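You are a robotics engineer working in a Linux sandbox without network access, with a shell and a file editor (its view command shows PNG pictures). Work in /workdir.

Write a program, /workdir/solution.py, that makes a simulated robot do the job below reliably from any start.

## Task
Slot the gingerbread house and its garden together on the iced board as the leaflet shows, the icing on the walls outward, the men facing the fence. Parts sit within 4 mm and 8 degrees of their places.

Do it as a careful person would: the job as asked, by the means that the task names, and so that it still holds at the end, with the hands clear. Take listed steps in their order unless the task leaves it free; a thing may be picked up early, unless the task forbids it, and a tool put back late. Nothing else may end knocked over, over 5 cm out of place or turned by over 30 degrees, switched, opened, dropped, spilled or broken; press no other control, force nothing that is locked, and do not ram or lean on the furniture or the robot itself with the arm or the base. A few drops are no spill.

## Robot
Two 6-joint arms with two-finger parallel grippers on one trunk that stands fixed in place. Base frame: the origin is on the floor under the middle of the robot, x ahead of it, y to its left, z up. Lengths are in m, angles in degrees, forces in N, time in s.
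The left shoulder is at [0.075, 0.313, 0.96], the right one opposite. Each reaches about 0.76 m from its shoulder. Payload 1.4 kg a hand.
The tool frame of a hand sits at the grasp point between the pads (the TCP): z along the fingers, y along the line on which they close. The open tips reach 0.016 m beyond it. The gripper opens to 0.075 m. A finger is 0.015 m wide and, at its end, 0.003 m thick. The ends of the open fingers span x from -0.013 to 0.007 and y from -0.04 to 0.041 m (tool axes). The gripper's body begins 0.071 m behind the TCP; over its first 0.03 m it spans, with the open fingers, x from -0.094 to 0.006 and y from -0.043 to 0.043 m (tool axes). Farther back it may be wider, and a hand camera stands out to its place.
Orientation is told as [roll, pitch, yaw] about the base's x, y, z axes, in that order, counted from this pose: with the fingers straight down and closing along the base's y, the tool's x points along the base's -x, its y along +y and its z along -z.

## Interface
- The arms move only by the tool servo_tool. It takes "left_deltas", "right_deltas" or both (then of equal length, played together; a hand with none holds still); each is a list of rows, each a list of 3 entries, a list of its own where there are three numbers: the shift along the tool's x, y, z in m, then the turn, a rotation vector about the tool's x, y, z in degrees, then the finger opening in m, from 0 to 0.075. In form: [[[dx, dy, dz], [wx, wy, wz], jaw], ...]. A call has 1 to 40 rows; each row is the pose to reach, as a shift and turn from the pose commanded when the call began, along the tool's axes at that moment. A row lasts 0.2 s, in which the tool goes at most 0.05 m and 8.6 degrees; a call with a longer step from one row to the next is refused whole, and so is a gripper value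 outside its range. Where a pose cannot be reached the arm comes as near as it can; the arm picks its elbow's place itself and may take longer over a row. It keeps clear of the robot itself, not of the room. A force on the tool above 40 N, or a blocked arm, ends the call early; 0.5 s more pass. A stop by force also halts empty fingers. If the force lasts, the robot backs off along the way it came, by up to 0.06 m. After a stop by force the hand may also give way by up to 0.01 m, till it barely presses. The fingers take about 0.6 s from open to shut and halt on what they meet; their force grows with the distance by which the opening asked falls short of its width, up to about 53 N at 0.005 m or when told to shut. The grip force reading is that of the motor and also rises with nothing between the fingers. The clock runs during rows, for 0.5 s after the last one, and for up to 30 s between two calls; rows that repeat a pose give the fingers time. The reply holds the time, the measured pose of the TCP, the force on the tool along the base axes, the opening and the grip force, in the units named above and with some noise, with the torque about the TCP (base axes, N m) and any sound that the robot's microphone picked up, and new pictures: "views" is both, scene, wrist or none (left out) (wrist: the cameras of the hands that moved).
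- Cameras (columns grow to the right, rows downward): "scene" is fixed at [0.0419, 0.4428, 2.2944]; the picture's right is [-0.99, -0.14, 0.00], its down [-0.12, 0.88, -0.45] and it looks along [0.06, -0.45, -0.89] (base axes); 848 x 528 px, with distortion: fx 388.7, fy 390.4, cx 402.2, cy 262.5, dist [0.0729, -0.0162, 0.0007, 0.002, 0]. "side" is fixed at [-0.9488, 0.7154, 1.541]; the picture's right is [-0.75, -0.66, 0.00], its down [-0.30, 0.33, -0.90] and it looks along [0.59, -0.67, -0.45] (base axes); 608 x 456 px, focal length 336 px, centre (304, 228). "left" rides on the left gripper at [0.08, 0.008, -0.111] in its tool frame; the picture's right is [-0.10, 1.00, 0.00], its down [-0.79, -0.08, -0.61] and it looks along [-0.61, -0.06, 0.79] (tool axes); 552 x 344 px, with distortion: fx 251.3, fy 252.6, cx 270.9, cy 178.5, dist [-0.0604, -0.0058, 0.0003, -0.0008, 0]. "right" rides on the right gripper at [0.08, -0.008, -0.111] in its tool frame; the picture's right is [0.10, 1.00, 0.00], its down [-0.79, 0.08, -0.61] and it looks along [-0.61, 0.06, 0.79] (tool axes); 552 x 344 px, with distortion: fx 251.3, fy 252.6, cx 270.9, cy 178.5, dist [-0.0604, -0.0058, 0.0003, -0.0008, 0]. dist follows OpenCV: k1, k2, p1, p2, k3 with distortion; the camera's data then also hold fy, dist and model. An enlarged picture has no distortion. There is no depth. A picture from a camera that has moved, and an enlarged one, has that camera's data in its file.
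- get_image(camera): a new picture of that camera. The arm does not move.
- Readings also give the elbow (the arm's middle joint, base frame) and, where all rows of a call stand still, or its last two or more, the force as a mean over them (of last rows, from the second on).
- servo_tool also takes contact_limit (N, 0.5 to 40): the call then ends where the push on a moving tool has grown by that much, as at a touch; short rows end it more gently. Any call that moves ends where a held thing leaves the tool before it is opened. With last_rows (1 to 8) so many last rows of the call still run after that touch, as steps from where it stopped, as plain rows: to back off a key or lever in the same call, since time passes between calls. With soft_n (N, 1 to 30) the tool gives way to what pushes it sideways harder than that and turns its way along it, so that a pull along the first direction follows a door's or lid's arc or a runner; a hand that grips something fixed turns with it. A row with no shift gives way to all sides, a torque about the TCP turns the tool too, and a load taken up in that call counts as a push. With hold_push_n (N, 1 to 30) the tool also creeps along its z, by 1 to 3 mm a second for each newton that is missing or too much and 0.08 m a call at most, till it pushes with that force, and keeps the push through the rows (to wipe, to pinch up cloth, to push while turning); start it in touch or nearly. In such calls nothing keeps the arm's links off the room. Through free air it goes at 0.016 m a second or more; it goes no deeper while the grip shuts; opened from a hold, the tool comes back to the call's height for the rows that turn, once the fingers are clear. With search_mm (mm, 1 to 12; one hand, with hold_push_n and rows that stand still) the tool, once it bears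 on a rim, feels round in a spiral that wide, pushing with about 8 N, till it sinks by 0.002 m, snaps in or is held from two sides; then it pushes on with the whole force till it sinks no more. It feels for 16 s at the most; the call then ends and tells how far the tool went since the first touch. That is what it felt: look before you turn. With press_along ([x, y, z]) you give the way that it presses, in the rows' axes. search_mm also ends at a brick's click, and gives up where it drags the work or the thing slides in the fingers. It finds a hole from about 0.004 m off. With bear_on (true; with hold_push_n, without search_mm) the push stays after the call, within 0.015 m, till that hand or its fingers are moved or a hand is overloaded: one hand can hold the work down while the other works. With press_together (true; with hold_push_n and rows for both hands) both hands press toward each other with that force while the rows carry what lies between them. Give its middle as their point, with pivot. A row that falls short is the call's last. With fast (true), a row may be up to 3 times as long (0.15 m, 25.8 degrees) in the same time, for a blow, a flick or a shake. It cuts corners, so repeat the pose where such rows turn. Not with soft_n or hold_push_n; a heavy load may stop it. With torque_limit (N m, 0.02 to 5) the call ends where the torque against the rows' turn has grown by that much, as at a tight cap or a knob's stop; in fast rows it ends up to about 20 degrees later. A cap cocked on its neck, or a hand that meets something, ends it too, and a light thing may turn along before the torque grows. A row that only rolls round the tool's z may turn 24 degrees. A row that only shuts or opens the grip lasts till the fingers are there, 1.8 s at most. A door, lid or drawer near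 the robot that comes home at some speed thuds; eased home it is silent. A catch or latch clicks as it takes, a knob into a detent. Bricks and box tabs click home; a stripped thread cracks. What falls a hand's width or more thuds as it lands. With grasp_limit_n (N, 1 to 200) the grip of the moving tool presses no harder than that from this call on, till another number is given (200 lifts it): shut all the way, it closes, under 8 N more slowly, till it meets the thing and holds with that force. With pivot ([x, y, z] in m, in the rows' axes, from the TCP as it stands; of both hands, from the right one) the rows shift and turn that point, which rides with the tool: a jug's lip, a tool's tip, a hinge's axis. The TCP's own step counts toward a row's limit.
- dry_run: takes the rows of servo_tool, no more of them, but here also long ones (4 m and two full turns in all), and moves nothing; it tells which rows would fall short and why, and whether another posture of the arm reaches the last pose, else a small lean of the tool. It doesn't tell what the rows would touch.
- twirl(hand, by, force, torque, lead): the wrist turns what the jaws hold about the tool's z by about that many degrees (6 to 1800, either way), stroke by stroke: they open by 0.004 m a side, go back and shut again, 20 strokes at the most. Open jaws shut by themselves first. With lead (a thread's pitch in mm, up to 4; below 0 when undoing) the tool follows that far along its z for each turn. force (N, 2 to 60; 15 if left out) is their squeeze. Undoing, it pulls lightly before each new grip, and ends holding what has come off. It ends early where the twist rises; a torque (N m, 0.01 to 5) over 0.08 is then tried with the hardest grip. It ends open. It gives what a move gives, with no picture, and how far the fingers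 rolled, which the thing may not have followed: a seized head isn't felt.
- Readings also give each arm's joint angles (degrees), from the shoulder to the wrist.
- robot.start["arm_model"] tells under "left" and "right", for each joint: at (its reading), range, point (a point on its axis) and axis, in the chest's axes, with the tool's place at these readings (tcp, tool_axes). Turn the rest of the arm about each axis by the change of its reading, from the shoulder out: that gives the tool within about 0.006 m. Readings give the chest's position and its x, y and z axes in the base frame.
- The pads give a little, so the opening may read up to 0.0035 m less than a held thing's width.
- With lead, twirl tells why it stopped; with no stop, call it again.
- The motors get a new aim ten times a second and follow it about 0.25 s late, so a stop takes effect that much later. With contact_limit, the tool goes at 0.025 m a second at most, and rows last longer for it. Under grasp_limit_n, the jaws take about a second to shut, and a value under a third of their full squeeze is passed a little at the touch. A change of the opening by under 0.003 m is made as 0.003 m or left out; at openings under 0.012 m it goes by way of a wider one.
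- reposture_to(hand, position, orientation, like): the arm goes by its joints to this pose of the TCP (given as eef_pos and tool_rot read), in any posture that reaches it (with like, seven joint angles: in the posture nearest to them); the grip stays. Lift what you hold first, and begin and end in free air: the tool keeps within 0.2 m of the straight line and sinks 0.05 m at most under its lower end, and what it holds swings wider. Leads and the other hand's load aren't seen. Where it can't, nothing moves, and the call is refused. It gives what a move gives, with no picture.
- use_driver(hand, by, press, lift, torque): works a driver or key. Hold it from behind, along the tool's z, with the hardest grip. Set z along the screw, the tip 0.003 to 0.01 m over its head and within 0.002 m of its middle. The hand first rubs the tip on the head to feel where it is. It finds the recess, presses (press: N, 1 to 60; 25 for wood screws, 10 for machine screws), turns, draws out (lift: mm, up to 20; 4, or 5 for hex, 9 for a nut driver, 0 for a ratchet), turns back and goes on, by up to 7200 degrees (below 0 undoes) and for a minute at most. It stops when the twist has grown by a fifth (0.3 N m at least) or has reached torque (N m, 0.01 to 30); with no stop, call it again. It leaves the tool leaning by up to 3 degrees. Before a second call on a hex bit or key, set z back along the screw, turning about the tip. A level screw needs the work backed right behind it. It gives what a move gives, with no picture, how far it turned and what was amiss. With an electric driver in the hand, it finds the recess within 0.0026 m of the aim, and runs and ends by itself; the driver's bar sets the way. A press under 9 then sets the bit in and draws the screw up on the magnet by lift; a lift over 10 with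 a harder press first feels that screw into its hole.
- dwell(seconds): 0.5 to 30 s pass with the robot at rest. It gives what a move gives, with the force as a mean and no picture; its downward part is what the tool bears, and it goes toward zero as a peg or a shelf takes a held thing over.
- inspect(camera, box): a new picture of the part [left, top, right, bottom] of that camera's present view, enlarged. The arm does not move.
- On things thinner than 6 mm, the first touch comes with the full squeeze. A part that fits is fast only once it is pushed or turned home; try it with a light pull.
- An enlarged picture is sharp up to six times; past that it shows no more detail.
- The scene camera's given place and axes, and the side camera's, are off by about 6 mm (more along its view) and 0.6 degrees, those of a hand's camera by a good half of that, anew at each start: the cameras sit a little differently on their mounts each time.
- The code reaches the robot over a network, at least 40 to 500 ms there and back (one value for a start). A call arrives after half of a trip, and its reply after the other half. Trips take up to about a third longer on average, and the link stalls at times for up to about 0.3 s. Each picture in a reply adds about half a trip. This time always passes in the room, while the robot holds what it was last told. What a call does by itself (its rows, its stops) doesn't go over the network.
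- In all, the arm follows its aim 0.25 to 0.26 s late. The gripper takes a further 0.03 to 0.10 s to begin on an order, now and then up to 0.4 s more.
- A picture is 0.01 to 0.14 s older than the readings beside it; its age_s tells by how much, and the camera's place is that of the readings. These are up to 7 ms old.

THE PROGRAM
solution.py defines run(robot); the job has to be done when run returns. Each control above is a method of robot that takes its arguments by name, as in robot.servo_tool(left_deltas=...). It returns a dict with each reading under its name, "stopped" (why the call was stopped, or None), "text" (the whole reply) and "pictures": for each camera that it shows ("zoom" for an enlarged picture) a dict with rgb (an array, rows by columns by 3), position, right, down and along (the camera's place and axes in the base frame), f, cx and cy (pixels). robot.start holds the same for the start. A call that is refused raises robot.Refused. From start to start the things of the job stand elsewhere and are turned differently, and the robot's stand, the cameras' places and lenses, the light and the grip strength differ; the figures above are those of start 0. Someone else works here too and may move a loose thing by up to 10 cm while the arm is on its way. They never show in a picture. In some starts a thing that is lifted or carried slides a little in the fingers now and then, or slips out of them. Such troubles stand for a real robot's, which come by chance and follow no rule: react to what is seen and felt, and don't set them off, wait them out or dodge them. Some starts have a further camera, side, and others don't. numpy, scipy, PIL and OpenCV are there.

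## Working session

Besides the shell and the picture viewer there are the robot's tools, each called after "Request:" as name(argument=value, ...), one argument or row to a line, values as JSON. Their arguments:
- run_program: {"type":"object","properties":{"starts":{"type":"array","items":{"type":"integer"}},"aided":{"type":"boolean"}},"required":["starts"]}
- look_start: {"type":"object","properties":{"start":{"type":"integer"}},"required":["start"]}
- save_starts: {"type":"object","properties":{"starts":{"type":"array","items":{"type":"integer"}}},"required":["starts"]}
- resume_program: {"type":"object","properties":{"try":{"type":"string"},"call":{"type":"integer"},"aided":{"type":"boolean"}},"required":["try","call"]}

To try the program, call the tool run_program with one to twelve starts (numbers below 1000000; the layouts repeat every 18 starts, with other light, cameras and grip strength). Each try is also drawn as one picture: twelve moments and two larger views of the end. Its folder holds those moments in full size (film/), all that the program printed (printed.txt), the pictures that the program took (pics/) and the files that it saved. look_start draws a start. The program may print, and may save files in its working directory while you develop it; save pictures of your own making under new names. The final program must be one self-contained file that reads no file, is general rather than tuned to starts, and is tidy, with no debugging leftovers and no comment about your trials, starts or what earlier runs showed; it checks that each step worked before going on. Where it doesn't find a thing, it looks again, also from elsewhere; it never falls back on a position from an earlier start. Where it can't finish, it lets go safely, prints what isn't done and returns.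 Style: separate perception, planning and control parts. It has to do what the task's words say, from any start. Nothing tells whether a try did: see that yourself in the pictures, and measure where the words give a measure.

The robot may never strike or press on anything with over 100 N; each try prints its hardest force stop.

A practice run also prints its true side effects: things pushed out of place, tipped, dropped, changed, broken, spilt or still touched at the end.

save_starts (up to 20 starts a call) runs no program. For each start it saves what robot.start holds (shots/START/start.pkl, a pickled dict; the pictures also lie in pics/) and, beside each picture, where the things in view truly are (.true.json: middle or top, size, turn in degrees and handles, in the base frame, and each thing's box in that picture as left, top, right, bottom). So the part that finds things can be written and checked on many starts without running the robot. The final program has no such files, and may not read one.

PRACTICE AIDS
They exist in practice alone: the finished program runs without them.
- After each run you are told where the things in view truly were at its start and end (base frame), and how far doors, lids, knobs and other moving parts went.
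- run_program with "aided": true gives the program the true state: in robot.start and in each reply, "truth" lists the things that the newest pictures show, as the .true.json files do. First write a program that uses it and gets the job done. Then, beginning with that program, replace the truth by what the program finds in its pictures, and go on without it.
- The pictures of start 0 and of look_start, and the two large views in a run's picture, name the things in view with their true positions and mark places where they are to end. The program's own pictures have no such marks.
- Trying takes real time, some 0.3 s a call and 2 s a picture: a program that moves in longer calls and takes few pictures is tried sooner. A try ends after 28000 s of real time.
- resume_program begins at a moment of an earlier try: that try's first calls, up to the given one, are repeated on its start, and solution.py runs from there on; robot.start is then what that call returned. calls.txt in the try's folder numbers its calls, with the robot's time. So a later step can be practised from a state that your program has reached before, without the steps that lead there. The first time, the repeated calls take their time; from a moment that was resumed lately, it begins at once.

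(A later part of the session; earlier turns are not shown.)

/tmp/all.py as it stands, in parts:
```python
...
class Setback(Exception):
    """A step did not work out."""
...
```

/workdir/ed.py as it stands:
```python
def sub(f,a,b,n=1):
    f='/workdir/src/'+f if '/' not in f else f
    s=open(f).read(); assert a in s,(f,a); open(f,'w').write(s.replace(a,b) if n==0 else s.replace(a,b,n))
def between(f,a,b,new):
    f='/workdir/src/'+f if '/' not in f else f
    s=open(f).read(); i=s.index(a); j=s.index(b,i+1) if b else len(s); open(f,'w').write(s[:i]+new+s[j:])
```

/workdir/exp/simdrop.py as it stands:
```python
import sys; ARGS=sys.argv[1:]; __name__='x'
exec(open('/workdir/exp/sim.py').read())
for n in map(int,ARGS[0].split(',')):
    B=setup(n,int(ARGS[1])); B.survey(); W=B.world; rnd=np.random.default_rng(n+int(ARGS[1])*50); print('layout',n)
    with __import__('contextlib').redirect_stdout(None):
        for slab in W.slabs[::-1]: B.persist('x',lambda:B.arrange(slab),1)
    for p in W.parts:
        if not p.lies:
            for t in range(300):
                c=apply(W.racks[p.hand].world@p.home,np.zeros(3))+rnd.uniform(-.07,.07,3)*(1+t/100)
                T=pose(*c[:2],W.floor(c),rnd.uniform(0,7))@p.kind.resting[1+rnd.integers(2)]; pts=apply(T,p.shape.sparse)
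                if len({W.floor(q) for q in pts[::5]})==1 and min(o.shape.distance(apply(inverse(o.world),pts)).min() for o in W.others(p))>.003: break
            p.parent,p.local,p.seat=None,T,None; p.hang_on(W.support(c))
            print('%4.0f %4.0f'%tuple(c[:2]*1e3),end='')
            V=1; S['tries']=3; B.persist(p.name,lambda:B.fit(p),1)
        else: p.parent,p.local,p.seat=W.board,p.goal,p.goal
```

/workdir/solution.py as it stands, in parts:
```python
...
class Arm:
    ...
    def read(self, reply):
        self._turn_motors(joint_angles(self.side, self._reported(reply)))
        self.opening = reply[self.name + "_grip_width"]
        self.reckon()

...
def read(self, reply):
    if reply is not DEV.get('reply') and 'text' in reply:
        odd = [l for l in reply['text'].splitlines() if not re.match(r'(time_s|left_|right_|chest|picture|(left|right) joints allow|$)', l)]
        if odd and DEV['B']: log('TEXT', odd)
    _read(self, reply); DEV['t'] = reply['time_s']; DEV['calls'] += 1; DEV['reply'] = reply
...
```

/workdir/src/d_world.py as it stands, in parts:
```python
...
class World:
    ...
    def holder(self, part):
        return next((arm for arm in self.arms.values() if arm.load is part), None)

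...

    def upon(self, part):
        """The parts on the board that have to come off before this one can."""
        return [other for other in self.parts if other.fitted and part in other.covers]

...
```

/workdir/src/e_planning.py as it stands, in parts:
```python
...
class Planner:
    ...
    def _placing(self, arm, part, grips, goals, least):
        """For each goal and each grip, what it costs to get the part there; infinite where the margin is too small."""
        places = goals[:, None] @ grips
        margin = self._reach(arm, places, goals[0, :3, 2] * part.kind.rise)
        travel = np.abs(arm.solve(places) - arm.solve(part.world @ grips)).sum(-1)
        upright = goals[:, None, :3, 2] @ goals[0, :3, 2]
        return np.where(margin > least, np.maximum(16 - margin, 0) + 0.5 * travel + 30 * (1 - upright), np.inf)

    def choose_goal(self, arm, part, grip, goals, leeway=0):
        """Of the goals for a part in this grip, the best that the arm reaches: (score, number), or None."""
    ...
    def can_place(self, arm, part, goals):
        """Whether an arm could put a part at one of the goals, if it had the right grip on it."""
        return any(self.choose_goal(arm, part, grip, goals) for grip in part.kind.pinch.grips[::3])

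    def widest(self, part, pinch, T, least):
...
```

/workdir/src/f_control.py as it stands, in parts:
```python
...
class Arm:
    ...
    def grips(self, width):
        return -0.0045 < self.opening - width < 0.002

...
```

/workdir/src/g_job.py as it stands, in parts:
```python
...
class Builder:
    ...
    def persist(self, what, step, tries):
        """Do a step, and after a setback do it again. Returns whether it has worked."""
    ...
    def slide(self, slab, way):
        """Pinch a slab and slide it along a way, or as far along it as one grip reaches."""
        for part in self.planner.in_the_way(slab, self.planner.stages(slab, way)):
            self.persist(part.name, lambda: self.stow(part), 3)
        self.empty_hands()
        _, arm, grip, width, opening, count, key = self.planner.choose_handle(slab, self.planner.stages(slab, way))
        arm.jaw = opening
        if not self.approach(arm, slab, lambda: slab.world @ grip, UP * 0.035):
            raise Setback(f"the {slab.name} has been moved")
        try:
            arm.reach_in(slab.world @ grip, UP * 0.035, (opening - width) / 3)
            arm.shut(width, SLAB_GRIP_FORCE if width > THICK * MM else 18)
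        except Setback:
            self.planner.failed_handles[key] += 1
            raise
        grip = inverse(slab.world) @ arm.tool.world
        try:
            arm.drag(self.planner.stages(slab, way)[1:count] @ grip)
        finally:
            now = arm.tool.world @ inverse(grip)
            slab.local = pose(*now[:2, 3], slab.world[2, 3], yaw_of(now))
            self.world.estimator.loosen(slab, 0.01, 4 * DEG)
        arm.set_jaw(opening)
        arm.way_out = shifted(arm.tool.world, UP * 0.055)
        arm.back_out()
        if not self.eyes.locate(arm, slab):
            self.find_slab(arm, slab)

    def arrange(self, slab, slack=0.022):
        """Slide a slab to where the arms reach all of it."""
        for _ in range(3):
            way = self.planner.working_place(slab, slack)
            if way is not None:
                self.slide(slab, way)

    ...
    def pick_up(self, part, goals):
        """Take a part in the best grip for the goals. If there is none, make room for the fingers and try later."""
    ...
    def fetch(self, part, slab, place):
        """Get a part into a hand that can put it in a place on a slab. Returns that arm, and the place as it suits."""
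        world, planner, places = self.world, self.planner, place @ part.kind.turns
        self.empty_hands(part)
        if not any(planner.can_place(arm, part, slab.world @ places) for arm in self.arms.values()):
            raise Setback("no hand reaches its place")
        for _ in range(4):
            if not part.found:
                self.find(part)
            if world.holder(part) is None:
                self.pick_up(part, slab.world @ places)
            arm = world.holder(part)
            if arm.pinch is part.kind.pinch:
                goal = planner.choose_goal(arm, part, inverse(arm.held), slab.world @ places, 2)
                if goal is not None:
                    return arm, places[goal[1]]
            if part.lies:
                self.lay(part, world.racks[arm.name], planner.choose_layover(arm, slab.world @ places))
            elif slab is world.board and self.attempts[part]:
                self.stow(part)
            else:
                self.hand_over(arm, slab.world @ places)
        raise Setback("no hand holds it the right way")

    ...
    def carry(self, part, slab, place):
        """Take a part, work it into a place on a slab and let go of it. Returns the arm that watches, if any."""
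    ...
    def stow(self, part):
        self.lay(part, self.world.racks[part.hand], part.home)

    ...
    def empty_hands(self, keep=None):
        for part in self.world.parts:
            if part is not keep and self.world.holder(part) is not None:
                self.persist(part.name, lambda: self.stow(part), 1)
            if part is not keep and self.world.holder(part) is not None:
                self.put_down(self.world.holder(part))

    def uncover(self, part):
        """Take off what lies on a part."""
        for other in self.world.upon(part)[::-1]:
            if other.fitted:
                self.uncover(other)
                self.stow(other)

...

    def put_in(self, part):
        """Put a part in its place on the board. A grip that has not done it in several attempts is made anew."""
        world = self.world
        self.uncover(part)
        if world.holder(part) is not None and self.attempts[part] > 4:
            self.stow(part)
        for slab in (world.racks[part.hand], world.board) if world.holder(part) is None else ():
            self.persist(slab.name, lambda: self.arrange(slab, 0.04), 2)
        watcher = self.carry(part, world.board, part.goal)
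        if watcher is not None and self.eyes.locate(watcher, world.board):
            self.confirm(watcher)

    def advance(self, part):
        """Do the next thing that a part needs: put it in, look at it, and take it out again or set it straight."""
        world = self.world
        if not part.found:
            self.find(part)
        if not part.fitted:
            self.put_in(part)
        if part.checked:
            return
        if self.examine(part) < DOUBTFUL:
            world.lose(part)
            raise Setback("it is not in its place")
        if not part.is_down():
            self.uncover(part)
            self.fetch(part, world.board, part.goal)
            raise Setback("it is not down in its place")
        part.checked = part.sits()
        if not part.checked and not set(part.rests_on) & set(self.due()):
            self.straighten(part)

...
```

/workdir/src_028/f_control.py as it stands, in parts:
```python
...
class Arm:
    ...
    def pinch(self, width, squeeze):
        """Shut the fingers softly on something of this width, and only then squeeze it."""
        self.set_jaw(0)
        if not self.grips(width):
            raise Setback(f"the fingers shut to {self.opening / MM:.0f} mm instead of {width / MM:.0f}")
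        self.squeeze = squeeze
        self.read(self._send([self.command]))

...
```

```bash
cd /workdir && cat > /tmp/e4.py <<'EOF'
from ed import *
f='g_job.py'
sub(f,'''        if not any(planner.can_place(arm, part, slab.world @ places) for arm in self.arms.values()):
            raise Setback("no hand reaches its place")
''','')
between(f,'    def put_in(self, part):','        watcher = self.carry(part, world.board','''    def put_in(self, part):
        """Put a part in its place on the board. A grip that has not done it in several attempts is made anew."""
        world = self.world
        self.uncover(part)
        if world.holder(part) is not None and self.attempts[part] > 4:
            self.stow(part)
        for slab in (world.racks[part.hand], world.board) if world.holder(part) is None else ():
            self.persist(slab.name, lambda: self.arrange(slab, 0.04), 2)
        if not any(self.planner.can_place(arm, part, world.goals(part)) for arm in self.arms.values()):
            self.arrange(world.board, 0.01)
            raise Setback("no hand reaches its place")
''')
sub(f,'''            self.fetch(part, world.board, part.goal)
''','''            self.empty_hands()
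            self.pick_up(part, world.goals(part))
''')
sub('d_world.py','''    def upon(self, part):''','''    def goals(self, part):
        """All poses in which a part is rightly in its place on the board."""
        return self.board.world @ part.goal @ part.kind.turns

    def upon(self, part):''')
sub('e_planning.py','''        return any(self.choose_goal(arm, part, grip, goals) for grip in part.kind.pinch.grips[::3])
''','''        grips = part.kind.pinch.grips
        costs = self._placing(arm, part, grips, goals, 2).min(0)
        return any(self.choose_goal(arm, part, grips[k], goals) for k in np.argsort(costs) if costs[k] < np.inf)
''')
EOF
PYTHONPATH=. python /tmp/e4.py && export OMP_NUM_THREADS=1 && (timeout 550 python exp/sim.py 3,12 1 > /tmp/s1.txt 2>&1 & timeout 550 python exp/simdrop.py 5 2 > /tmp/s2.txt 2>&1; wait; cut -c1-170 /tmp/s1.txt; tail -20 /tmp/s2.txt | cut -c1-170); ./exp.sh; rm -rf src_033; cp -r src src_033
```

```text
layout 3
  ridge stick    score 3 lean 20 open 36 room 14 marg 9 miss 0 face 87 vis 84 slants 1 smarg 22 sroom -3 rel 21 2s
  board          h ['r(40,40)t-15 9/9'] room 27 marg 19 miss 0 2s
  ridge stick    score 1 lean 10 open 36 room 19 marg 13 miss 0 slants 1 smarg 17 sroom 5 face 96 vis 88 rel 21 1s
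layout 12
  board          h ['r(0,40)t0 18/18'] room 40 marg 7 miss 0 0s
  right roof     score 13 lean 0 open 44 room -3 marg 17 miss 0 face 91 vis 72 slants 1 smarg 22 sroom 1 rel 44 1s
layout 5
 468  308Traceback (most recent call last):
  File "/workdir/exp/simdrop.py", line 15, in <module>
    V=1; S['tries']=3; B.persist(p.name,lambda:B.fit(p),1)
                       ~~~~~~~~~^^^^^^^^^^^^^^^^^^^^^^^^^^
  File "<string>", line 96, in persist
  File "/workdir/src/g_job.py", line 55, in persist
    step()
    ~~~~^^
  File "/workdir/exp/simdrop.py", line 15, in <lambda>
    V=1; S['tries']=3; B.persist(p.name,lambda:B.fit(p),1)
                                               ^^^^^
AttributeError: 'Builder' object has no attribute 'fit'
```

```bash
cd /workdir && sed -i 's/B.fit(p)/B.advance(p)/' exp/simdrop.py exp/simlean.py; grep -n "B.fit\|\.fit(" exp/*.py | grep -v "^exp/e[0-9]" | cut -c1-120; python -c "import ast;ast.parse(open('solution.py').read())"; tail -3 solution.py | cut -c1-100
```

```text
exp/drop.py:17:        if not B.persist(part.name, lambda: B.fit(part), 5):
exp/keep.py:7:        if not B.persist(part.name, lambda: B.fit(part), 4):
    if len(JL) % 20 == 0: pickle.dump(JL, open('joints.pkl', 'wb'))
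Arm.follow = follow
traced(Seating, 'allow_for_slide', lambda s, r: '%s %s' % (r, mmdeg(to_step(s.arm.hold.local))))
```

Request:
run_program(
  starts=[2,4,14,108,109,114,116,117,118,120,121,123],
)

```text
start 2: the program ran to its end; ended at 4055 s after 1027 calls; force stops 0; side effects: none; picture: runs/033_start2/film.png
truly, at the start (base frame, m): iced cake board middle [0.404, 0.038, 0.752], turned -85.0 degrees; door gable middle [0.464, 0.375, 0.807], turned -90.0 degrees; window gable middle [0.444, -0.312, 0.807], turned -80.0 degrees; gingerbread wall middle [0.404, 0.375, 0.781], turned -90.0 degrees; gingerbread wall middle [0.385, -0.323, 0.781], turned -80.0 degrees; gingerbread door middle [0.349, 0.305, 0.774], turned -90.0 degrees; short tree biscuit middle [0.464, 0.26, 0.779], turned -90.0 degrees; tall tree biscuit middle [0.424, -0.199, 0.788], turned -80.0 degrees; gingerbread man middle [0.404, 0.26, 0.784], turned -90.0 degrees; gingerbread man middle [0.365, -0.209, 0.784], turned -80.0 degrees; gingerbread fence middle [0.349, 0.39, 0.768], turned -90.0 degrees; gingerbread fence middle [0.334, -0.347, 0.768], turned -80.0 degrees; short peppermint stick middle [0.349, 0.24, 0.775], turned -90.0 degrees; short peppermint stick middle [0.307, -0.199, 0.775], turned -80.0 degrees; gingerbread roof middle [0.268, 0.428, 0.769], turned 101.0 degrees; gingerbread roof middle [0.223, -0.345, 0.769], turned 11.0 degrees
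truly, at the end (base frame, m): iced cake board middle [0.365, 0.002, 0.752], turned -74.0 degrees; door gable middle [0.369, 0.004, 0.814], turned -74.0 degrees; window gable middle [0.438, 0.022, 0.814], turned 105.0 degrees; gingerbread wall middle [0.394, 0.052, 0.8], turned -165.0 degrees; gingerbread wall middle [0.415, -0.026, 0.8], turned 14.0 degrees; gingerbread door middle [0.354, -0.02, 0.781], turned 16.0 degrees; short tree biscuit middle [0.464, 0.26, 0.779], turned -90.0 degrees; tall tree biscuit middle [0.424, -0.215, 0.788], turned -80.0 degrees; gingerbread man middle [0.404, 0.26, 0.784], turned -90.0 degrees; gingerbread man middle [0.365, -0.225, 0.784], turned -80.0 degrees; gingerbread fence middle [0.349, 0.39, 0.768], turned -90.0 degrees; gingerbread fence middle [0.332, -0.364, 0.768], turned -80.0 degrees; short peppermint stick middle [0.349, 0.24, 0.775], turned -90.0 degrees; short peppermint stick middle [0.307, -0.215, 0.775], turned -80.0 degrees; gingerbread roof middle [0.381, 0.062, 0.855], turned 126.0 degrees; gingerbread roof middle [0.222, -0.36, 0.769], turned 11.0 degrees
ridge stick: it is not where it was
ridge stick: the left arm stopped (it fell short)
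ridge stick: there is no place to take a new grip on it
ridge stick: there is no place to take a new grip on it
right wall: it does not go in
left roof: it is not in its place
left roof: it is nowhere to be seen
left roof: it is nowhere to be seen
left roof: it is nowhere to be seen
left roof: it is nowhere to be seen
left roof: it is nowhere to be seen
left roof: it is nowhere to be seen
left roof: it is nowhere to be seen
left roof: it is nowhere to be seen
left roof: it is nowhere to be seen
left roof: it is nowhere to be seen
left roof: it is nowhere to be seen
undone ['left roof', 'right roof', 'ridge stick', 'short tree', 'tall tree', 'left man', 'right man', 'left fence', 'right fence', 'left post', 'right post']
t 4055 calls 594 real 6047 cpu 2359 fitted: 1111100000000000

start 4: the program ran to its end; ended at 2128 s after 1140 calls; force stops 0; side effects: none; picture: runs/033_start4/film.png
truly, at the start (base frame, m): iced cake board middle [0.428, 0.06, 0.752], turned 180.0 degrees; door gable middle [0.514, 0.375, 0.807], turned -90.0 degrees; window gable middle [0.474, -0.327, 0.807], turned -92.0 degrees; gingerbread wall middle [0.454, 0.375, 0.781], turned -90.0 degrees; gingerbread wall middle [0.414, -0.324, 0.781], turned -92.0 degrees; gingerbread door middle [0.399, 0.305, 0.774], turned -90.0 degrees; short tree biscuit middle [0.514, 0.26, 0.779], turned -90.0 degrees; tall tree biscuit middle [0.479, -0.212, 0.788], turned -92.0 degrees; gingerbread man middle [0.454, 0.26, 0.784], turned -90.0 degrees; gingerbread man middle [0.42, -0.209, 0.784], turned -92.0 degrees; gingerbread fence middle [0.399, 0.39, 0.768], turned -90.0 degrees; gingerbread fence middle [0.359, -0.337, 0.768], turned -92.0 degrees; short peppermint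 stick middle [0.399, 0.24, 0.775], turned -90.0 degrees; short peppermint stick middle [0.365, -0.187, 0.775], turned -92.0 degrees; gingerbread roof middle [0.315, 0.446, 0.769], turned 33.0 degrees; gingerbread roof middle [0.27, -0.34, 0.769], turned 34.0 degrees
truly, at the end (base frame, m): iced cake board middle [0.361, 0.017, 0.752], turned -74.0 degrees; door gable middle [0.366, 0.019, 0.815], turned -74.0 degrees; window gable middle [0.434, 0.038, 0.814], turned 106.0 degrees; gingerbread wall middle [0.39, 0.066, 0.8], turned -164.0 degrees; gingerbread wall middle [0.412, -0.011, 0.8], turned 16.0 degrees; gingerbread door middle [0.35, -0.006, 0.781], turned 16.0 degrees; short tree biscuit middle [0.365, 0.13, 0.786], turned -74.0 degrees; tall tree biscuit middle [0.364, 0.13, 0.807], turned -166.0 degrees; gingerbread man middle [0.299, 0.072, 0.791], turned -74.0 degrees; gingerbread man middle [0.409, -0.083, 0.791], turned -74.0 degrees; gingerbread fence middle [0.25, 0.077, 0.775], turned -74.0 degrees; gingerbread fence middle [0.298, -0.093, 0.775], turned 106.0 degrees; short peppermint stick middle [0.267, 0.019, 0.784], turned -131.0 degrees; short peppermint stick middle [0.282, -0.035, 0.782], turned -59.0 degrees; gingerbread roof middle [0.389, 0.07, 0.857], turned 106.0 degrees; gingerbread roof middle [0.412, -0.013, 0.857], turned -74.0 degrees
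door gable: the left arm stopped (stopped in row 8 (left hand): the held thing left the tool; the commanded pose is now the measured one)
window gable: it does not go all the way in
window gable: it does not go all the way in
right roof: it does not go in
tall tree: it does not go in
right fence: it is not in its place
right fence: it does not go all the way in
undone []
t 2128 calls 864 real 3415 cpu 231 fitted: 1111111111111111

start 14: the program ran to its end; ended at 934 s after 580 calls; force stops 0; side effects: none; picture: runs/033_start14/film.png
truly, at the start (base frame, m): iced cake board middle [0.376, -0.021, 0.752], turned -82.0 degrees; door gable middle [0.464, 0.325, 0.807], turned -90.0 degrees; window gable middle [0.464, -0.365, 0.807], turned -90.0 degrees; gingerbread wall middle [0.404, 0.325, 0.781], turned -90.0 degrees; gingerbread wall middle [0.404, -0.365, 0.781], turned -90.0 degrees; gingerbread door middle [0.349, 0.255, 0.774], turned -90.0 degrees; short tree biscuit middle [0.464, 0.21, 0.779], turned -90.0 degrees; tall tree biscuit middle [0.464, -0.25, 0.788], turned -90.0 degrees; gingerbread man middle [0.404, 0.21, 0.784], turned -90.0 degrees; gingerbread man middle [0.404, -0.25, 0.784], turned -90.0 degrees; gingerbread fence middle [0.349, 0.34, 0.768], turned -90.0 degrees; gingerbread fence middle [0.349, -0.38, 0.768], turned -90.0 degrees; short peppermint stick middle [0.349, 0.19, 0.775], turned -90.0 degrees; short peppermint stick middle [0.349, -0.23, 0.775], turned -90.0 degrees; gingerbread roof middle [0.274, 0.325, 0.769], turned -90.0 degrees; gingerbread roof middle [0.245, -0.411, 0.769], turned 136.0 degrees
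truly, at the end (base frame, m): iced cake board middle [0.37, -0.025, 0.752], turned -76.0 degrees; door gable middle [0.372, -0.023, 0.814], turned -76.0 degrees; window gable middle [0.443, -0.007, 0.814], turned 104.0 degrees; gingerbread wall middle [0.405, 0.326, 0.781], turned -90.0 degrees; gingerbread wall middle [0.404, -0.365, 0.781], turned -90.0 degrees; gingerbread door middle [0.349, 0.255, 0.774], turned -90.0 degrees; short tree biscuit middle [0.464, 0.211, 0.779], turned -90.0 degrees; tall tree biscuit middle [0.464, -0.25, 0.788], turned -90.0 degrees; gingerbread man middle [0.404, 0.21, 0.784], turned -90.0 degrees; gingerbread man middle [0.404, -0.25, 0.784], turned -90.0 degrees; gingerbread fence middle [0.349, 0.34, 0.768], turned -90.0 degrees; gingerbread fence middle [0.349, -0.38, 0.768], turned -90.0 degrees; short peppermint stick middle [0.349, 0.19, 0.775], turned -90.0 degrees; short peppermint stick middle [0.349, -0.23, 0.775], turned -90.0 degrees; gingerbread roof middle [0.274, 0.325, 0.769], turned -90.0 degrees; gingerbread roof middle [0.245, -0.411, 0.769], turned 136.0 degrees
board: the fingers have met something
door gable: the left arm stopped (stopped in row 7 (left hand): the held thing left the tool; the commanded pose is now the measured one)
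left wall: it does not go in
left wall: it does not go all the way in
door gable: the fingers have met something
left wall: no hand reaches its place
left wall: no hand reaches its place
left wall: no hand reaches its place
left wall: no hand reaches its place
left wall: no hand reaches its place
left wall: no hand reaches its place
left wall: no hand reaches its place
left wall: no hand reaches its place
left wall: no hand reaches its place
left wall: no hand reaches its place
undone ['left wall', 'right wall', 'door', 'left roof', 'right roof', 'ridge stick', 'short tree', 'tall tree', 'left man', 'right man', 'left fence', 'right fence', 'left post', 'right post']
t 934 calls 409 real 1576 cpu 127 fitted: 1100000000000000

start 108: the program ran to its end; ended at 2068 s after 1172 calls; force stops 0; side effects: none; picture: runs/033_start108/film.png
truly, at the start (base frame, m): iced cake board middle [0.447, 0.038, 0.752], turned -87.0 degrees; door gable middle [0.564, 0.375, 0.807], turned -90.0 degrees; window gable middle [0.561, -0.329, 0.807], turned -94.0 degrees; gingerbread wall middle [0.504, 0.375, 0.781], turned -90.0 degrees; gingerbread wall middle [0.501, -0.325, 0.781], turned -94.0 degrees; gingerbread door middle [0.449, 0.305, 0.774], turned -90.0 degrees; short tree biscuit middle [0.564, 0.26, 0.779], turned -90.0 degrees; tall tree biscuit middle [0.569, -0.214, 0.788], turned -94.0 degrees; gingerbread man middle [0.504, 0.26, 0.784], turned -90.0 degrees; gingerbread man middle [0.509, -0.21, 0.784], turned -94.0 degrees; gingerbread fence middle [0.449, 0.39, 0.768], turned -90.0 degrees; gingerbread fence middle [0.445, -0.336, 0.768], turned -94.0 degrees; short peppermint stick middle [0.449, 0.24, 0.775], turned -90.0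 degrees; short peppermint stick middle [0.455, -0.186, 0.775], turned -94.0 degrees; gingerbread roof middle [0.374, 0.375, 0.769], turned -90.0 degrees; gingerbread roof middle [0.322, -0.351, 0.769], turned 27.0 degrees
truly, at the end (base frame, m): iced cake board middle [0.37, -0.002, 0.752], turned -78.0 degrees; door gable middle [0.374, 0.0, 0.814], turned -78.0 degrees; window gable middle [0.444, 0.015, 0.814], turned 102.0 degrees; gingerbread wall middle [0.4, 0.047, 0.8], turned -168.0 degrees; gingerbread wall middle [0.417, -0.033, 0.8], turned 12.0 degrees; gingerbread door middle [0.358, -0.023, 0.781], turned 12.0 degrees; short tree biscuit middle [0.381, 0.111, 0.786], turned -78.0 degrees; tall tree biscuit middle [0.38, 0.11, 0.807], turned -169.0 degrees; gingerbread man middle [0.312, 0.057, 0.791], turned -78.0 degrees; gingerbread man middle [0.412, -0.104, 0.791], turned -77.0 degrees; gingerbread fence middle [0.263, 0.064, 0.775], turned -77.0 degrees; gingerbread fence middle [0.3, -0.108, 0.775], turned -78.0 degrees; short peppermint stick middle [0.276, 0.006, 0.782], turned -138.0 degrees; short peppermint stick middle [0.288, -0.048, 0.782], turned -63.0 degrees; gingerbread roof middle [0.401, 0.049, 0.857], turned 102.0 degrees; gingerbread roof middle [0.418, -0.035, 0.857], turned -78.0 degrees
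board: the fingers have met something
door gable: it does not go all the way in
left wall: it does not go in
left fence: it does not go all the way in
right fence: it does not go all the way in
undone []
t 2068 calls 853 real 3166 cpu 215 fitted: 1111111111111111

start 109: the program ran to its end; ended at 1261 s after 692 calls; force stops 0; side effects: none; picture: runs/033_start109/film.png
truly, at the start (base frame, m): iced cake board middle [0.384, -0.027, 0.752], turned -88.0 degrees; door gable middle [0.514, 0.325, 0.807], turned -90.0 degrees; window gable middle [0.513, -0.388, 0.807], turned -89.0 degrees; gingerbread wall middle [0.454, 0.325, 0.781], turned -90.0 degrees; gingerbread wall middle [0.453, -0.389, 0.781], turned -89.0 degrees; gingerbread door middle [0.399, 0.255, 0.774], turned -90.0 degrees; short tree biscuit middle [0.514, 0.21, 0.779], turned -90.0 degrees; tall tree biscuit middle [0.511, -0.273, 0.788], turned -89.0 degrees; gingerbread man middle [0.454, 0.21, 0.784], turned -90.0 degrees; gingerbread man middle [0.451, -0.274, 0.784], turned -89.0 degrees; gingerbread fence middle [0.399, 0.34, 0.768], turned -90.0 degrees; gingerbread fence middle [0.398, -0.405, 0.768], turned -89.0 degrees; short peppermint stick middle [0.399, 0.19, 0.775], turned -90.0 degrees; short peppermint stick middle [0.396, -0.255, 0.775], turned -89.0 degrees; gingerbread roof middle [0.324, 0.325, 0.769], turned -90.0 degrees; gingerbread roof middle [0.323, -0.391, 0.769], turned -89.0 degrees
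truly, at the end (base frame, m): iced cake board middle [0.365, -0.05, 0.752], turned -71.0 degrees; door gable middle [0.37, -0.048, 0.814], turned -71.0 degrees; window gable middle [0.437, -0.025, 0.815], turned 109.0 degrees; gingerbread wall middle [0.391, 0.002, 0.8], turned -161.0 degrees; gingerbread wall middle [0.418, -0.074, 0.8], turned 19.0 degrees; gingerbread door middle [0.355, -0.072, 0.781], turned -161.0 degrees; short tree biscuit middle [0.364, 0.064, 0.786], turned -71.0 degrees; tall tree biscuit middle [0.364, 0.065, 0.807], turned 19.0 degrees; gingerbread man middle [0.299, 0.001, 0.791], turned -71.0 degrees; gingerbread man middle [0.42, -0.145, 0.791], turned -70.0 degrees; gingerbread fence middle [0.251, 0.003, 0.775], turned -71.0 degrees; gingerbread fence middle [0.31, -0.163, 0.775], turned -71.0 degrees; short peppermint stick middle [0.271, -0.053, 0.783], turned -130.0 degrees; short peppermint stick middle [0.29, -0.106, 0.783], turned -56.0 degrees; gingerbread roof middle [0.39, 0.005, 0.857], turned 109.0 degrees; gingerbread roof middle [0.417, -0.077, 0.857], turned -71.0 degrees
undone []
t 1261 calls 517 real 2197 cpu 120 fitted: 1111111111111111

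start 114: the program ran to its end; ended at 1824 s after 1071 calls; force stops 0; side effects: none; picture: runs/033_start114/film.png
truly, at the start (base frame, m): iced cake board middle [0.484, -0.084, 0.752], turned 12.0 degrees; door gable middle [0.614, 0.275, 0.807], turned -90.0 degrees; window gable middle [0.595, -0.415, 0.807], turned -91.0 degrees; gingerbread wall middle [0.554, 0.275, 0.781], turned -90.0 degrees; gingerbread wall middle [0.535, -0.414, 0.781], turned -91.0 degrees; gingerbread door middle [0.499, 0.205, 0.774], turned -90.0 degrees; short tree biscuit middle [0.614, 0.16, 0.779], turned -90.0 degrees; tall tree biscuit middle [0.597, -0.3, 0.788], turned -91.0 degrees; gingerbread man middle [0.554, 0.16, 0.784], turned -90.0 degrees; gingerbread man middle [0.537, -0.299, 0.784], turned -91.0 degrees; gingerbread fence middle [0.499, 0.29, 0.768], turned -90.0 degrees; gingerbread fence middle [0.48, -0.428, 0.768], turned -91.0 degrees; short peppermint stick middle [0.499, 0.14, 0.775], turned -90.0 degrees; short peppermint stick middle [0.482, -0.278, 0.775], turned -91.0 degrees; gingerbread roof middle [0.416, 0.36, 0.767], turned 5.0 degrees; gingerbread roof middle [0.363, -0.47, 0.769], turned 148.0 degrees
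truly, at the end (base frame, m): iced cake board middle [0.38, -0.048, 0.752], turned -68.0 degrees; door gable middle [0.386, -0.046, 0.815], turned -68.0 degrees; window gable middle [0.451, -0.019, 0.814], turned 112.0 degrees; gingerbread wall middle [0.404, 0.005, 0.8], turned -158.0 degrees; gingerbread wall middle [0.434, -0.069, 0.8], turned 22.0 degrees; gingerbread door middle [0.372, -0.071, 0.781], turned -158.0 degrees; short tree biscuit middle [0.372, 0.066, 0.786], turned -68.0 degrees; tall tree biscuit middle [0.371, 0.064, 0.807], turned 22.0 degrees; gingerbread man middle [0.314, 0.0, 0.791], turned -68.0 degrees; gingerbread man middle [0.439, -0.141, 0.791], turned -68.0 degrees; gingerbread fence middle [0.264, -0.001, 0.775], turned -68.0 degrees; gingerbread fence middle [0.329, -0.163, 0.775], turned -68.0 degrees; short peppermint stick middle [0.287, -0.056, 0.783], turned -127.0 degrees; short peppermint stick middle [0.308, -0.108, 0.783], turned -53.0 degrees; gingerbread roof middle [0.402, 0.008, 0.857], turned 112.0 degrees; gingerbread roof middle [0.436, -0.072, 0.857], turned -68.0 degrees
door gable: it does not go all the way in
window gable: it does not go all the way in
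short tree: it does not go all the way in
right man: the fingers have met something
undone []
t 1824 calls 809 real 2889 cpu 168 fitted: 1111111111111111

start 116: the program ran to its end; ended at 1537 s after 848 calls; force stops 0; side effects: none; picture: runs/033_start116/film.png
truly, at the start (base frame, m): iced cake board middle [0.541, 0.041, 0.752], turned -86.0 degrees; door gable middle [0.614, 0.375, 0.807], turned -90.0 degrees; window gable middle [0.58, -0.326, 0.807], turned -94.0 degrees; gingerbread wall middle [0.554, 0.375, 0.781], turned -90.0 degrees; gingerbread wall middle [0.52, -0.322, 0.781], turned -94.0 degrees; gingerbread door middle [0.499, 0.305, 0.774], turned -90.0 degrees; short tree biscuit middle [0.614, 0.26, 0.779], turned -90.0 degrees; tall tree biscuit middle [0.588, -0.211, 0.788], turned -94.0 degrees; gingerbread man middle [0.554, 0.26, 0.784], turned -90.0 degrees; gingerbread man middle [0.528, -0.208, 0.784], turned -94.0 degrees; gingerbread fence middle [0.499, 0.39, 0.768], turned -90.0 degrees; gingerbread fence middle [0.464, -0.334, 0.768], turned -94.0 degrees; short peppermint stick middle [0.499, 0.24, 0.775], turned -90.0 degrees; short peppermint stick middle [0.474, -0.184, 0.775], turned -94.0 degrees; gingerbread roof middle [0.418, 0.415, 0.769], turned 162.0 degrees; gingerbread roof middle [0.397, -0.304, 0.769], turned 171.0 degrees
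truly, at the end (base frame, m): iced cake board middle [0.364, 0.017, 0.752], turned -73.0 degrees; door gable middle [0.369, 0.019, 0.814], turned -73.0 degrees; window gable middle [0.437, 0.04, 0.814], turned 107.0 degrees; gingerbread wall middle [0.391, 0.069, 0.8], turned -163.0 degrees; gingerbread wall middle [0.415, -0.009, 0.8], turned 17.0 degrees; gingerbread door middle [0.353, -0.005, 0.781], turned 17.0 degrees; short tree biscuit middle [0.366, 0.131, 0.786], turned -73.0 degrees; tall tree biscuit middle [0.366, 0.13, 0.807], turned -164.0 degrees; gingerbread man middle [0.302, 0.071, 0.791], turned -73.0 degrees; gingerbread man middle [0.414, -0.08, 0.791], turned -73.0 degrees; gingerbread fence middle [0.253, 0.075, 0.775], turned -73.0 degrees; gingerbread fence middle [0.303, -0.094, 0.775], turned -73.0 degrees; short peppermint stick middle [0.27, 0.018, 0.784], turned -133.0 degrees; short peppermint stick middle [0.286, -0.036, 0.783], turned -58.0 degrees; gingerbread roof middle [0.39, 0.071, 0.857], turned 107.0 degrees; gingerbread roof middle [0.416, -0.011, 0.857], turned -73.0 degrees
board: the fingers have met something
undone []
t 1537 calls 650 real 2415 cpu 123 fitted: 1111111111111111

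start 117: the program ran to its end; ended at 1376 s after 797 calls; force stops 0; side effects: none; picture: runs/033_start117/film.png
truly, at the start (base frame, m): iced cake board middle [0.396, -0.035, 0.752], turned -172.0 degrees; door gable middle [0.514, 0.325, 0.807], turned -90.0 degrees; window gable middle [0.499, -0.366, 0.807], turned -89.0 degrees; gingerbread wall middle [0.454, 0.325, 0.781], turned -90.0 degrees; gingerbread wall middle [0.439, -0.367, 0.781], turned -89.0 degrees; gingerbread door middle [0.399, 0.255, 0.774], turned -90.0 degrees; short tree biscuit middle [0.514, 0.21, 0.779], turned -90.0 degrees; tall tree biscuit middle [0.496, -0.251, 0.788], turned -89.0 degrees; gingerbread man middle [0.454, 0.21, 0.784], turned -90.0 degrees; gingerbread man middle [0.436, -0.252, 0.784], turned -89.0 degrees; gingerbread fence middle [0.399, 0.34, 0.768], turned -90.0 degrees; gingerbread fence middle [0.384, -0.384, 0.768], turned -89.0 degrees; short peppermint stick middle [0.399, 0.19, 0.775], turned -90.0 degrees; short peppermint stick middle [0.381, -0.234, 0.775], turned -89.0 degrees; gingerbread roof middle [0.324, 0.325, 0.769], turned -90.0 degrees; gingerbread roof middle [0.31, -0.358, 0.769], turned -173.0 degrees
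truly, at the end (base frame, m): iced cake board middle [0.37, -0.028, 0.752], turned -72.0 degrees; door gable middle [0.374, -0.027, 0.814], turned -72.0 degrees; window gable middle [0.442, -0.004, 0.814], turned 108.0 degrees; gingerbread wall middle [0.396, 0.022, 0.8], turned -162.0 degrees; gingerbread wall middle [0.421, -0.054, 0.8], turned 18.0 degrees; gingerbread door middle [0.36, -0.051, 0.781], turned -161.0 degrees; short tree biscuit middle [0.373, 0.086, 0.786], turned -72.0 degrees; tall tree biscuit middle [0.372, 0.085, 0.807], turned 18.0 degrees; gingerbread man middle [0.306, 0.024, 0.791], turned -72.0 degrees; gingerbread man middle [0.422, -0.124, 0.791], turned -72.0 degrees; gingerbread fence middle [0.257, 0.027, 0.775], turned -72.0 degrees; gingerbread fence middle [0.312, -0.14, 0.775], turned -72.0 degrees; short peppermint stick middle [0.276, -0.03, 0.784], turned -130.0 degrees; short peppermint stick middle [0.293, -0.083, 0.784], turned -57.0 degrees; gingerbread roof middle [0.395, 0.025, 0.857], turned 109.0 degrees; gingerbread roof middle [0.421, -0.056, 0.857], turned -72.0 degrees
short tree: no grip reaches it
short tree: no grip reaches it
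short tree: no grip reaches it
short tree: no grip reaches it
short tree: no grip reaches it
short tree: no grip reaches it
short tree: no grip reaches it
short tree: no grip reaches it
short tree: no grip reaches it
short tree: no grip reaches it
short tree: no grip reaches it
short tree: no grip reaches it
short tree: no grip reaches it
short tree: no grip reaches it
undone []
t 1376 calls 565 real 2207 cpu 137 fitted: 1111111111111111

start 118: the program ran to its end; ended at 1501 s after 804 calls; force stops 0; side effects: none; picture: runs/033_start118/film.png
truly, at the start (base frame, m): iced cake board middle [0.332, 0.061, 0.752], turned 180.0 degrees; door gable middle [0.464, 0.375, 0.807], turned -90.0 degrees; window gable middle [0.467, -0.3, 0.807], turned -87.0 degrees; gingerbread wall middle [0.404, 0.375, 0.781], turned -90.0 degrees; gingerbread wall middle [0.407, -0.303, 0.781], turned -87.0 degrees; gingerbread door middle [0.349, 0.305, 0.774], turned -90.0 degrees; short tree biscuit middle [0.464, 0.26, 0.779], turned -90.0 degrees; tall tree biscuit middle [0.461, -0.185, 0.788], turned -87.0 degrees; gingerbread man middle [0.404, 0.26, 0.784], turned -90.0 degrees; gingerbread man middle [0.401, -0.188, 0.784], turned -87.0 degrees; gingerbread fence middle [0.349, 0.39, 0.768], turned -90.0 degrees; gingerbread fence middle [0.353, -0.321, 0.768], turned -87.0 degrees; short peppermint stick middle [0.349, 0.24, 0.775], turned -90.0 degrees; short peppermint stick middle [0.345, -0.171, 0.775], turned -87.0 degrees; gingerbread roof middle [0.274, 0.375, 0.769], turned -90.0 degrees; gingerbread roof middle [0.224, -0.294, 0.769], turned 88.0 degrees
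truly, at the end (base frame, m): iced cake board middle [0.377, 0.004, 0.752], turned -73.0 degrees; door gable middle [0.381, 0.006, 0.815], turned -73.0 degrees; window gable middle [0.45, 0.027, 0.814], turned 107.0 degrees; gingerbread wall middle [0.404, 0.054, 0.8], turned -163.0 degrees; gingerbread wall middle [0.427, -0.022, 0.8], turned 17.0 degrees; gingerbread door middle [0.366, -0.019, 0.781], turned 18.0 degrees; short tree biscuit middle [0.379, 0.117, 0.786], turned -73.0 degrees; tall tree biscuit middle [0.379, 0.117, 0.807], turned -165.0 degrees; gingerbread man middle [0.313, 0.057, 0.791], turned -73.0 degrees; gingerbread man middle [0.427, -0.094, 0.791], turned -73.0 degrees; gingerbread fence middle [0.264, 0.062, 0.775], turned -73.0 degrees; gingerbread fence middle [0.316, -0.107, 0.775], turned -73.0 degrees; short peppermint stick middle [0.283, 0.004, 0.784], turned -132.0 degrees; short peppermint stick middle [0.299, -0.049, 0.782], turned -59.0 degrees; gingerbread roof middle [0.404, 0.058, 0.857], turned 107.0 degrees; gingerbread roof middle [0.427, -0.025, 0.857], turned -73.0 degrees
undone []
t 1501 calls 605 real 2390 cpu 127 fitted: 1111111111111111

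start 120: the program ran to its end; ended at 1431 s after 766 calls; force stops 0; side effects: none; picture: runs/033_start120/film.png
truly, at the start (base frame, m): iced cake board middle [0.328, -0.015, 0.752], turned -178.0 degrees; door gable middle [0.464, 0.325, 0.807], turned -90.0 degrees; window gable middle [0.442, -0.391, 0.807], turned -104.0 degrees; gingerbread wall middle [0.404, 0.325, 0.781], turned -90.0 degrees; gingerbread wall middle [0.384, -0.377, 0.781], turned -104.0 degrees; gingerbread door middle [0.349, 0.255, 0.774], turned -90.0 degrees; short tree biscuit middle [0.464, 0.21, 0.779], turned -90.0 degrees; tall tree biscuit middle [0.47, -0.28, 0.788], turned -104.0 degrees; gingerbread man middle [0.404, 0.21, 0.784], turned -90.0 degrees; gingerbread man middle [0.412, -0.265, 0.784], turned -104.0 degrees; gingerbread fence middle [0.349, 0.34, 0.768], turned -90.0 degrees; gingerbread fence middle [0.327, -0.378, 0.768], turned -104.0 degrees; short peppermint stick middle [0.349, 0.19, 0.775], turned -90.0 degrees; short peppermint stick middle [0.363, -0.232, 0.775], turned -104.0 degrees; gingerbread roof middle [0.27, 0.382, 0.769], turned -162.0 degrees; gingerbread roof middle [0.225, -0.408, 0.769], turned 172.0 degrees
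truly, at the end (base frame, m): iced cake board middle [0.371, -0.021, 0.752], turned -74.0 degrees; door gable middle [0.376, -0.019, 0.814], turned -74.0 degrees; window gable middle [0.444, 0.001, 0.815], turned 106.0 degrees; gingerbread wall middle [0.399, 0.03, 0.8], turned -164.0 degrees; gingerbread wall middle [0.422, -0.047, 0.8], turned 16.0 degrees; gingerbread door middle [0.359, -0.043, 0.781], turned -164.0 degrees; short tree biscuit middle [0.375, 0.093, 0.786], turned -74.0 degrees; tall tree biscuit middle [0.376, 0.092, 0.807], turned -165.0 degrees; gingerbread man middle [0.309, 0.034, 0.791], turned -74.0 degrees; gingerbread man middle [0.42, -0.119, 0.791], turned -73.0 degrees; gingerbread fence middle [0.26, 0.039, 0.775], turned -74.0 degrees; gingerbread fence middle [0.309, -0.129, 0.775], turned -74.0 degrees; short peppermint stick middle [0.277, -0.018, 0.783], turned -119.0 degrees; short peppermint stick middle [0.292, -0.072, 0.782], turned -74.0 degrees; gingerbread roof middle [0.398, 0.032, 0.857], turned 106.0 degrees; gingerbread roof middle [0.422, -0.05, 0.857], turned -74.0 degrees
board: the fingers have met something
door gable: it does not go all the way in
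undone []
t 1431 calls 568 real 2415 cpu 143 fitted: 1111111111111111

start 121: the program ran to its end; ended at 1760 s after 973 calls; force stops 0; side effects: none; picture: runs/033_start121/film.png
truly, at the start (base frame, m): iced cake board middle [0.493, -0.126, 0.752], turned -16.0 degrees; door gable middle [0.614, 0.225, 0.807], turned -90.0 degrees; window gable middle [0.619, -0.468, 0.807], turned -90.0 degrees; gingerbread wall middle [0.554, 0.225, 0.781], turned -90.0 degrees; gingerbread wall middle [0.559, -0.468, 0.781], turned -90.0 degrees; gingerbread door middle [0.499, 0.155, 0.774], turned -90.0 degrees; short tree biscuit middle [0.614, 0.11, 0.779], turned -90.0 degrees; tall tree biscuit middle [0.619, -0.353, 0.788], turned -90.0 degrees; gingerbread man middle [0.554, 0.11, 0.784], turned -90.0 degrees; gingerbread man middle [0.559, -0.353, 0.784], turned -90.0 degrees; gingerbread fence middle [0.499, 0.24, 0.768], turned -90.0 degrees; gingerbread fence middle [0.504, -0.483, 0.768], turned -90.0 degrees; short peppermint stick middle [0.499, 0.09, 0.775], turned -90.0 degrees; short peppermint stick middle [0.504, -0.333, 0.775], turned -90.0 degrees; gingerbread roof middle [0.424, 0.225, 0.769], turned -90.0 degrees; gingerbread roof middle [0.411, -0.519, 0.769], turned 76.0 degrees
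truly, at the end (base frame, m): iced cake board middle [0.36, -0.089, 0.752], turned -68.0 degrees; door gable middle [0.364, -0.088, 0.814], turned -68.0 degrees; window gable middle [0.431, -0.062, 0.814], turned 111.0 degrees; gingerbread wall middle [0.383, -0.036, 0.8], turned -158.0 degrees; gingerbread wall middle [0.413, -0.112, 0.8], turned 22.0 degrees; gingerbread door middle [0.351, -0.113, 0.781], turned -158.0 degrees; short tree biscuit middle [0.353, 0.024, 0.786], turned -68.0 degrees; tall tree biscuit middle [0.354, 0.025, 0.807], turned 22.0 degrees; gingerbread man middle [0.293, -0.041, 0.791], turned -68.0 degrees; gingerbread man middle [0.417, -0.182, 0.791], turned -69.0 degrees; gingerbread fence middle [0.244, -0.04, 0.775], turned -68.0 degrees; gingerbread fence middle [0.309, -0.204, 0.775], turned -69.0 degrees; short peppermint stick middle [0.266, -0.096, 0.782], turned -128.0 degrees; short peppermint stick middle [0.287, -0.148, 0.782], turned -54.0 degrees; gingerbread roof middle [0.383, -0.034, 0.857], turned 111.0 degrees; gingerbread roof middle [0.412, -0.115, 0.857], turned -69.0 degrees
door gable: it does not go all the way in
left wall: it does not go in
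door: no grip reaches it
door: no grip reaches it
left rack: the fingers have met something
left rack: the fingers shut to 0 mm instead of 7
undone []
t 1760 calls 739 real 2807 cpu 165 fitted: 1111111111111111

start 123: the program ran to its end; ended at 1496 s after 818 calls; force stops 0; side effects: none; picture: runs/033_start123/film.png
truly, at the start (base frame, m): iced cake board middle [0.343, 0.038, 0.752], turned -14.0 degrees; door gable middle [0.464, 0.375, 0.807], turned -90.0 degrees; window gable middle [0.455, -0.319, 0.807], turned -91.0 degrees; gingerbread wall middle [0.404, 0.375, 0.781], turned -90.0 degrees; gingerbread wall middle [0.395, -0.318, 0.781], turned -91.0 degrees; gingerbread door middle [0.349, 0.305, 0.774], turned -90.0 degrees; short tree biscuit middle [0.464, 0.26, 0.779], turned -90.0 degrees; tall tree biscuit middle [0.457, -0.204, 0.788], turned -91.0 degrees; gingerbread man middle [0.404, 0.26, 0.784], turned -90.0 degrees; gingerbread man middle [0.397, -0.203, 0.784], turned -91.0 degrees; gingerbread fence middle [0.349, 0.39, 0.768], turned -90.0 degrees; gingerbread fence middle [0.34, -0.332, 0.768], turned -91.0 degrees; short peppermint stick middle [0.349, 0.24, 0.775], turned -90.0 degrees; short peppermint stick middle [0.342, -0.182, 0.775], turned -91.0 degrees; gingerbread roof middle [0.274, 0.375, 0.769], turned -90.0 degrees; gingerbread roof middle [0.252, -0.359, 0.769], turned -90.0 degrees
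truly, at the end (base frame, m): iced cake board middle [0.367, 0.03, 0.752], turned -69.0 degrees; door gable middle [0.371, 0.032, 0.814], turned -69.0 degrees; window gable middle [0.438, 0.057, 0.814], turned 111.0 degrees; gingerbread wall middle [0.391, 0.083, 0.8], turned -159.0 degrees; gingerbread wall middle [0.42, 0.007, 0.8], turned 21.0 degrees; gingerbread door middle [0.357, 0.007, 0.781], turned 21.0 degrees; short tree biscuit middle [0.361, 0.143, 0.786], turned -69.0 degrees; tall tree biscuit middle [0.362, 0.143, 0.807], turned -159.0 degrees; gingerbread man middle [0.3, 0.079, 0.791], turned -68.0 degrees; gingerbread man middle [0.424, -0.064, 0.791], turned -69.0 degrees; gingerbread fence middle [0.251, 0.081, 0.775], turned -69.0 degrees; gingerbread fence middle [0.314, -0.084, 0.775], turned -69.0 degrees; short peppermint stick middle [0.273, 0.024, 0.782], turned -129.0 degrees; short peppermint stick middle [0.293, -0.028, 0.783], turned -68.0 degrees; gingerbread roof middle [0.389, 0.084, 0.857], turned 111.0 degrees; gingerbread roof middle [0.419, 0.004, 0.857], turned -69.0 degrees
door gable: it does not go all the way in
door gable: it does not go all the way in
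door gable: it does not go all the way in
undone []
t 1496 calls 613 real 2540 cpu 251 fitted: 1111111111111111
```

```bash
cd /workdir
cat exp/chk.py; ls runs/033_start2 | grep -v '^o_'
```

```text
"stdin lines: name: bx by yaw | x y pairs (mm) in truth order; prints errors in the board frame after refining the board's pose"
import sys,numpy as np
N='dg wg lw rw door st tt lm rm lf rf lp rp lr rr'.split()
G=np.array([(0,4),(0,76),(-40,40),(40,40),(19,-17),(-108,35),(-108,35),(-70,-45),(108,20),(-88,-90),(88,-90),(-28,-90),(28,-90),(-42.6,40),(42.6,40)],float)
for l in sys.stdin:
    if ':' not in l: continue
    n,v=l.split(':'); v=np.array(v.replace('|',' ').split(),float); b=v[:2]; P=v[3:].reshape(-1,2)
    def err(a): c,s=np.cos(a),np.sin(a); return (P-b)@np.array([[c,-s],[s,c]])-G
    a=min(np.radians(v[2]+np.linspace(-.5,.5,21)),key=lambda a:np.minimum((err(a)**2).sum(1),4).sum()); E=err(a); d=np.hypot(*E.T)
    print(n,'max %.1f'%d.max(),' '.join('%s(%.1f,%.1f)'%(k,*e) for k,e,x in zip(N,E,d) if x>1.9))
calls.txt
film
film.png
joints.pkl
log.txt
pics
printed.txt
snaps.pkl
solution.py
```

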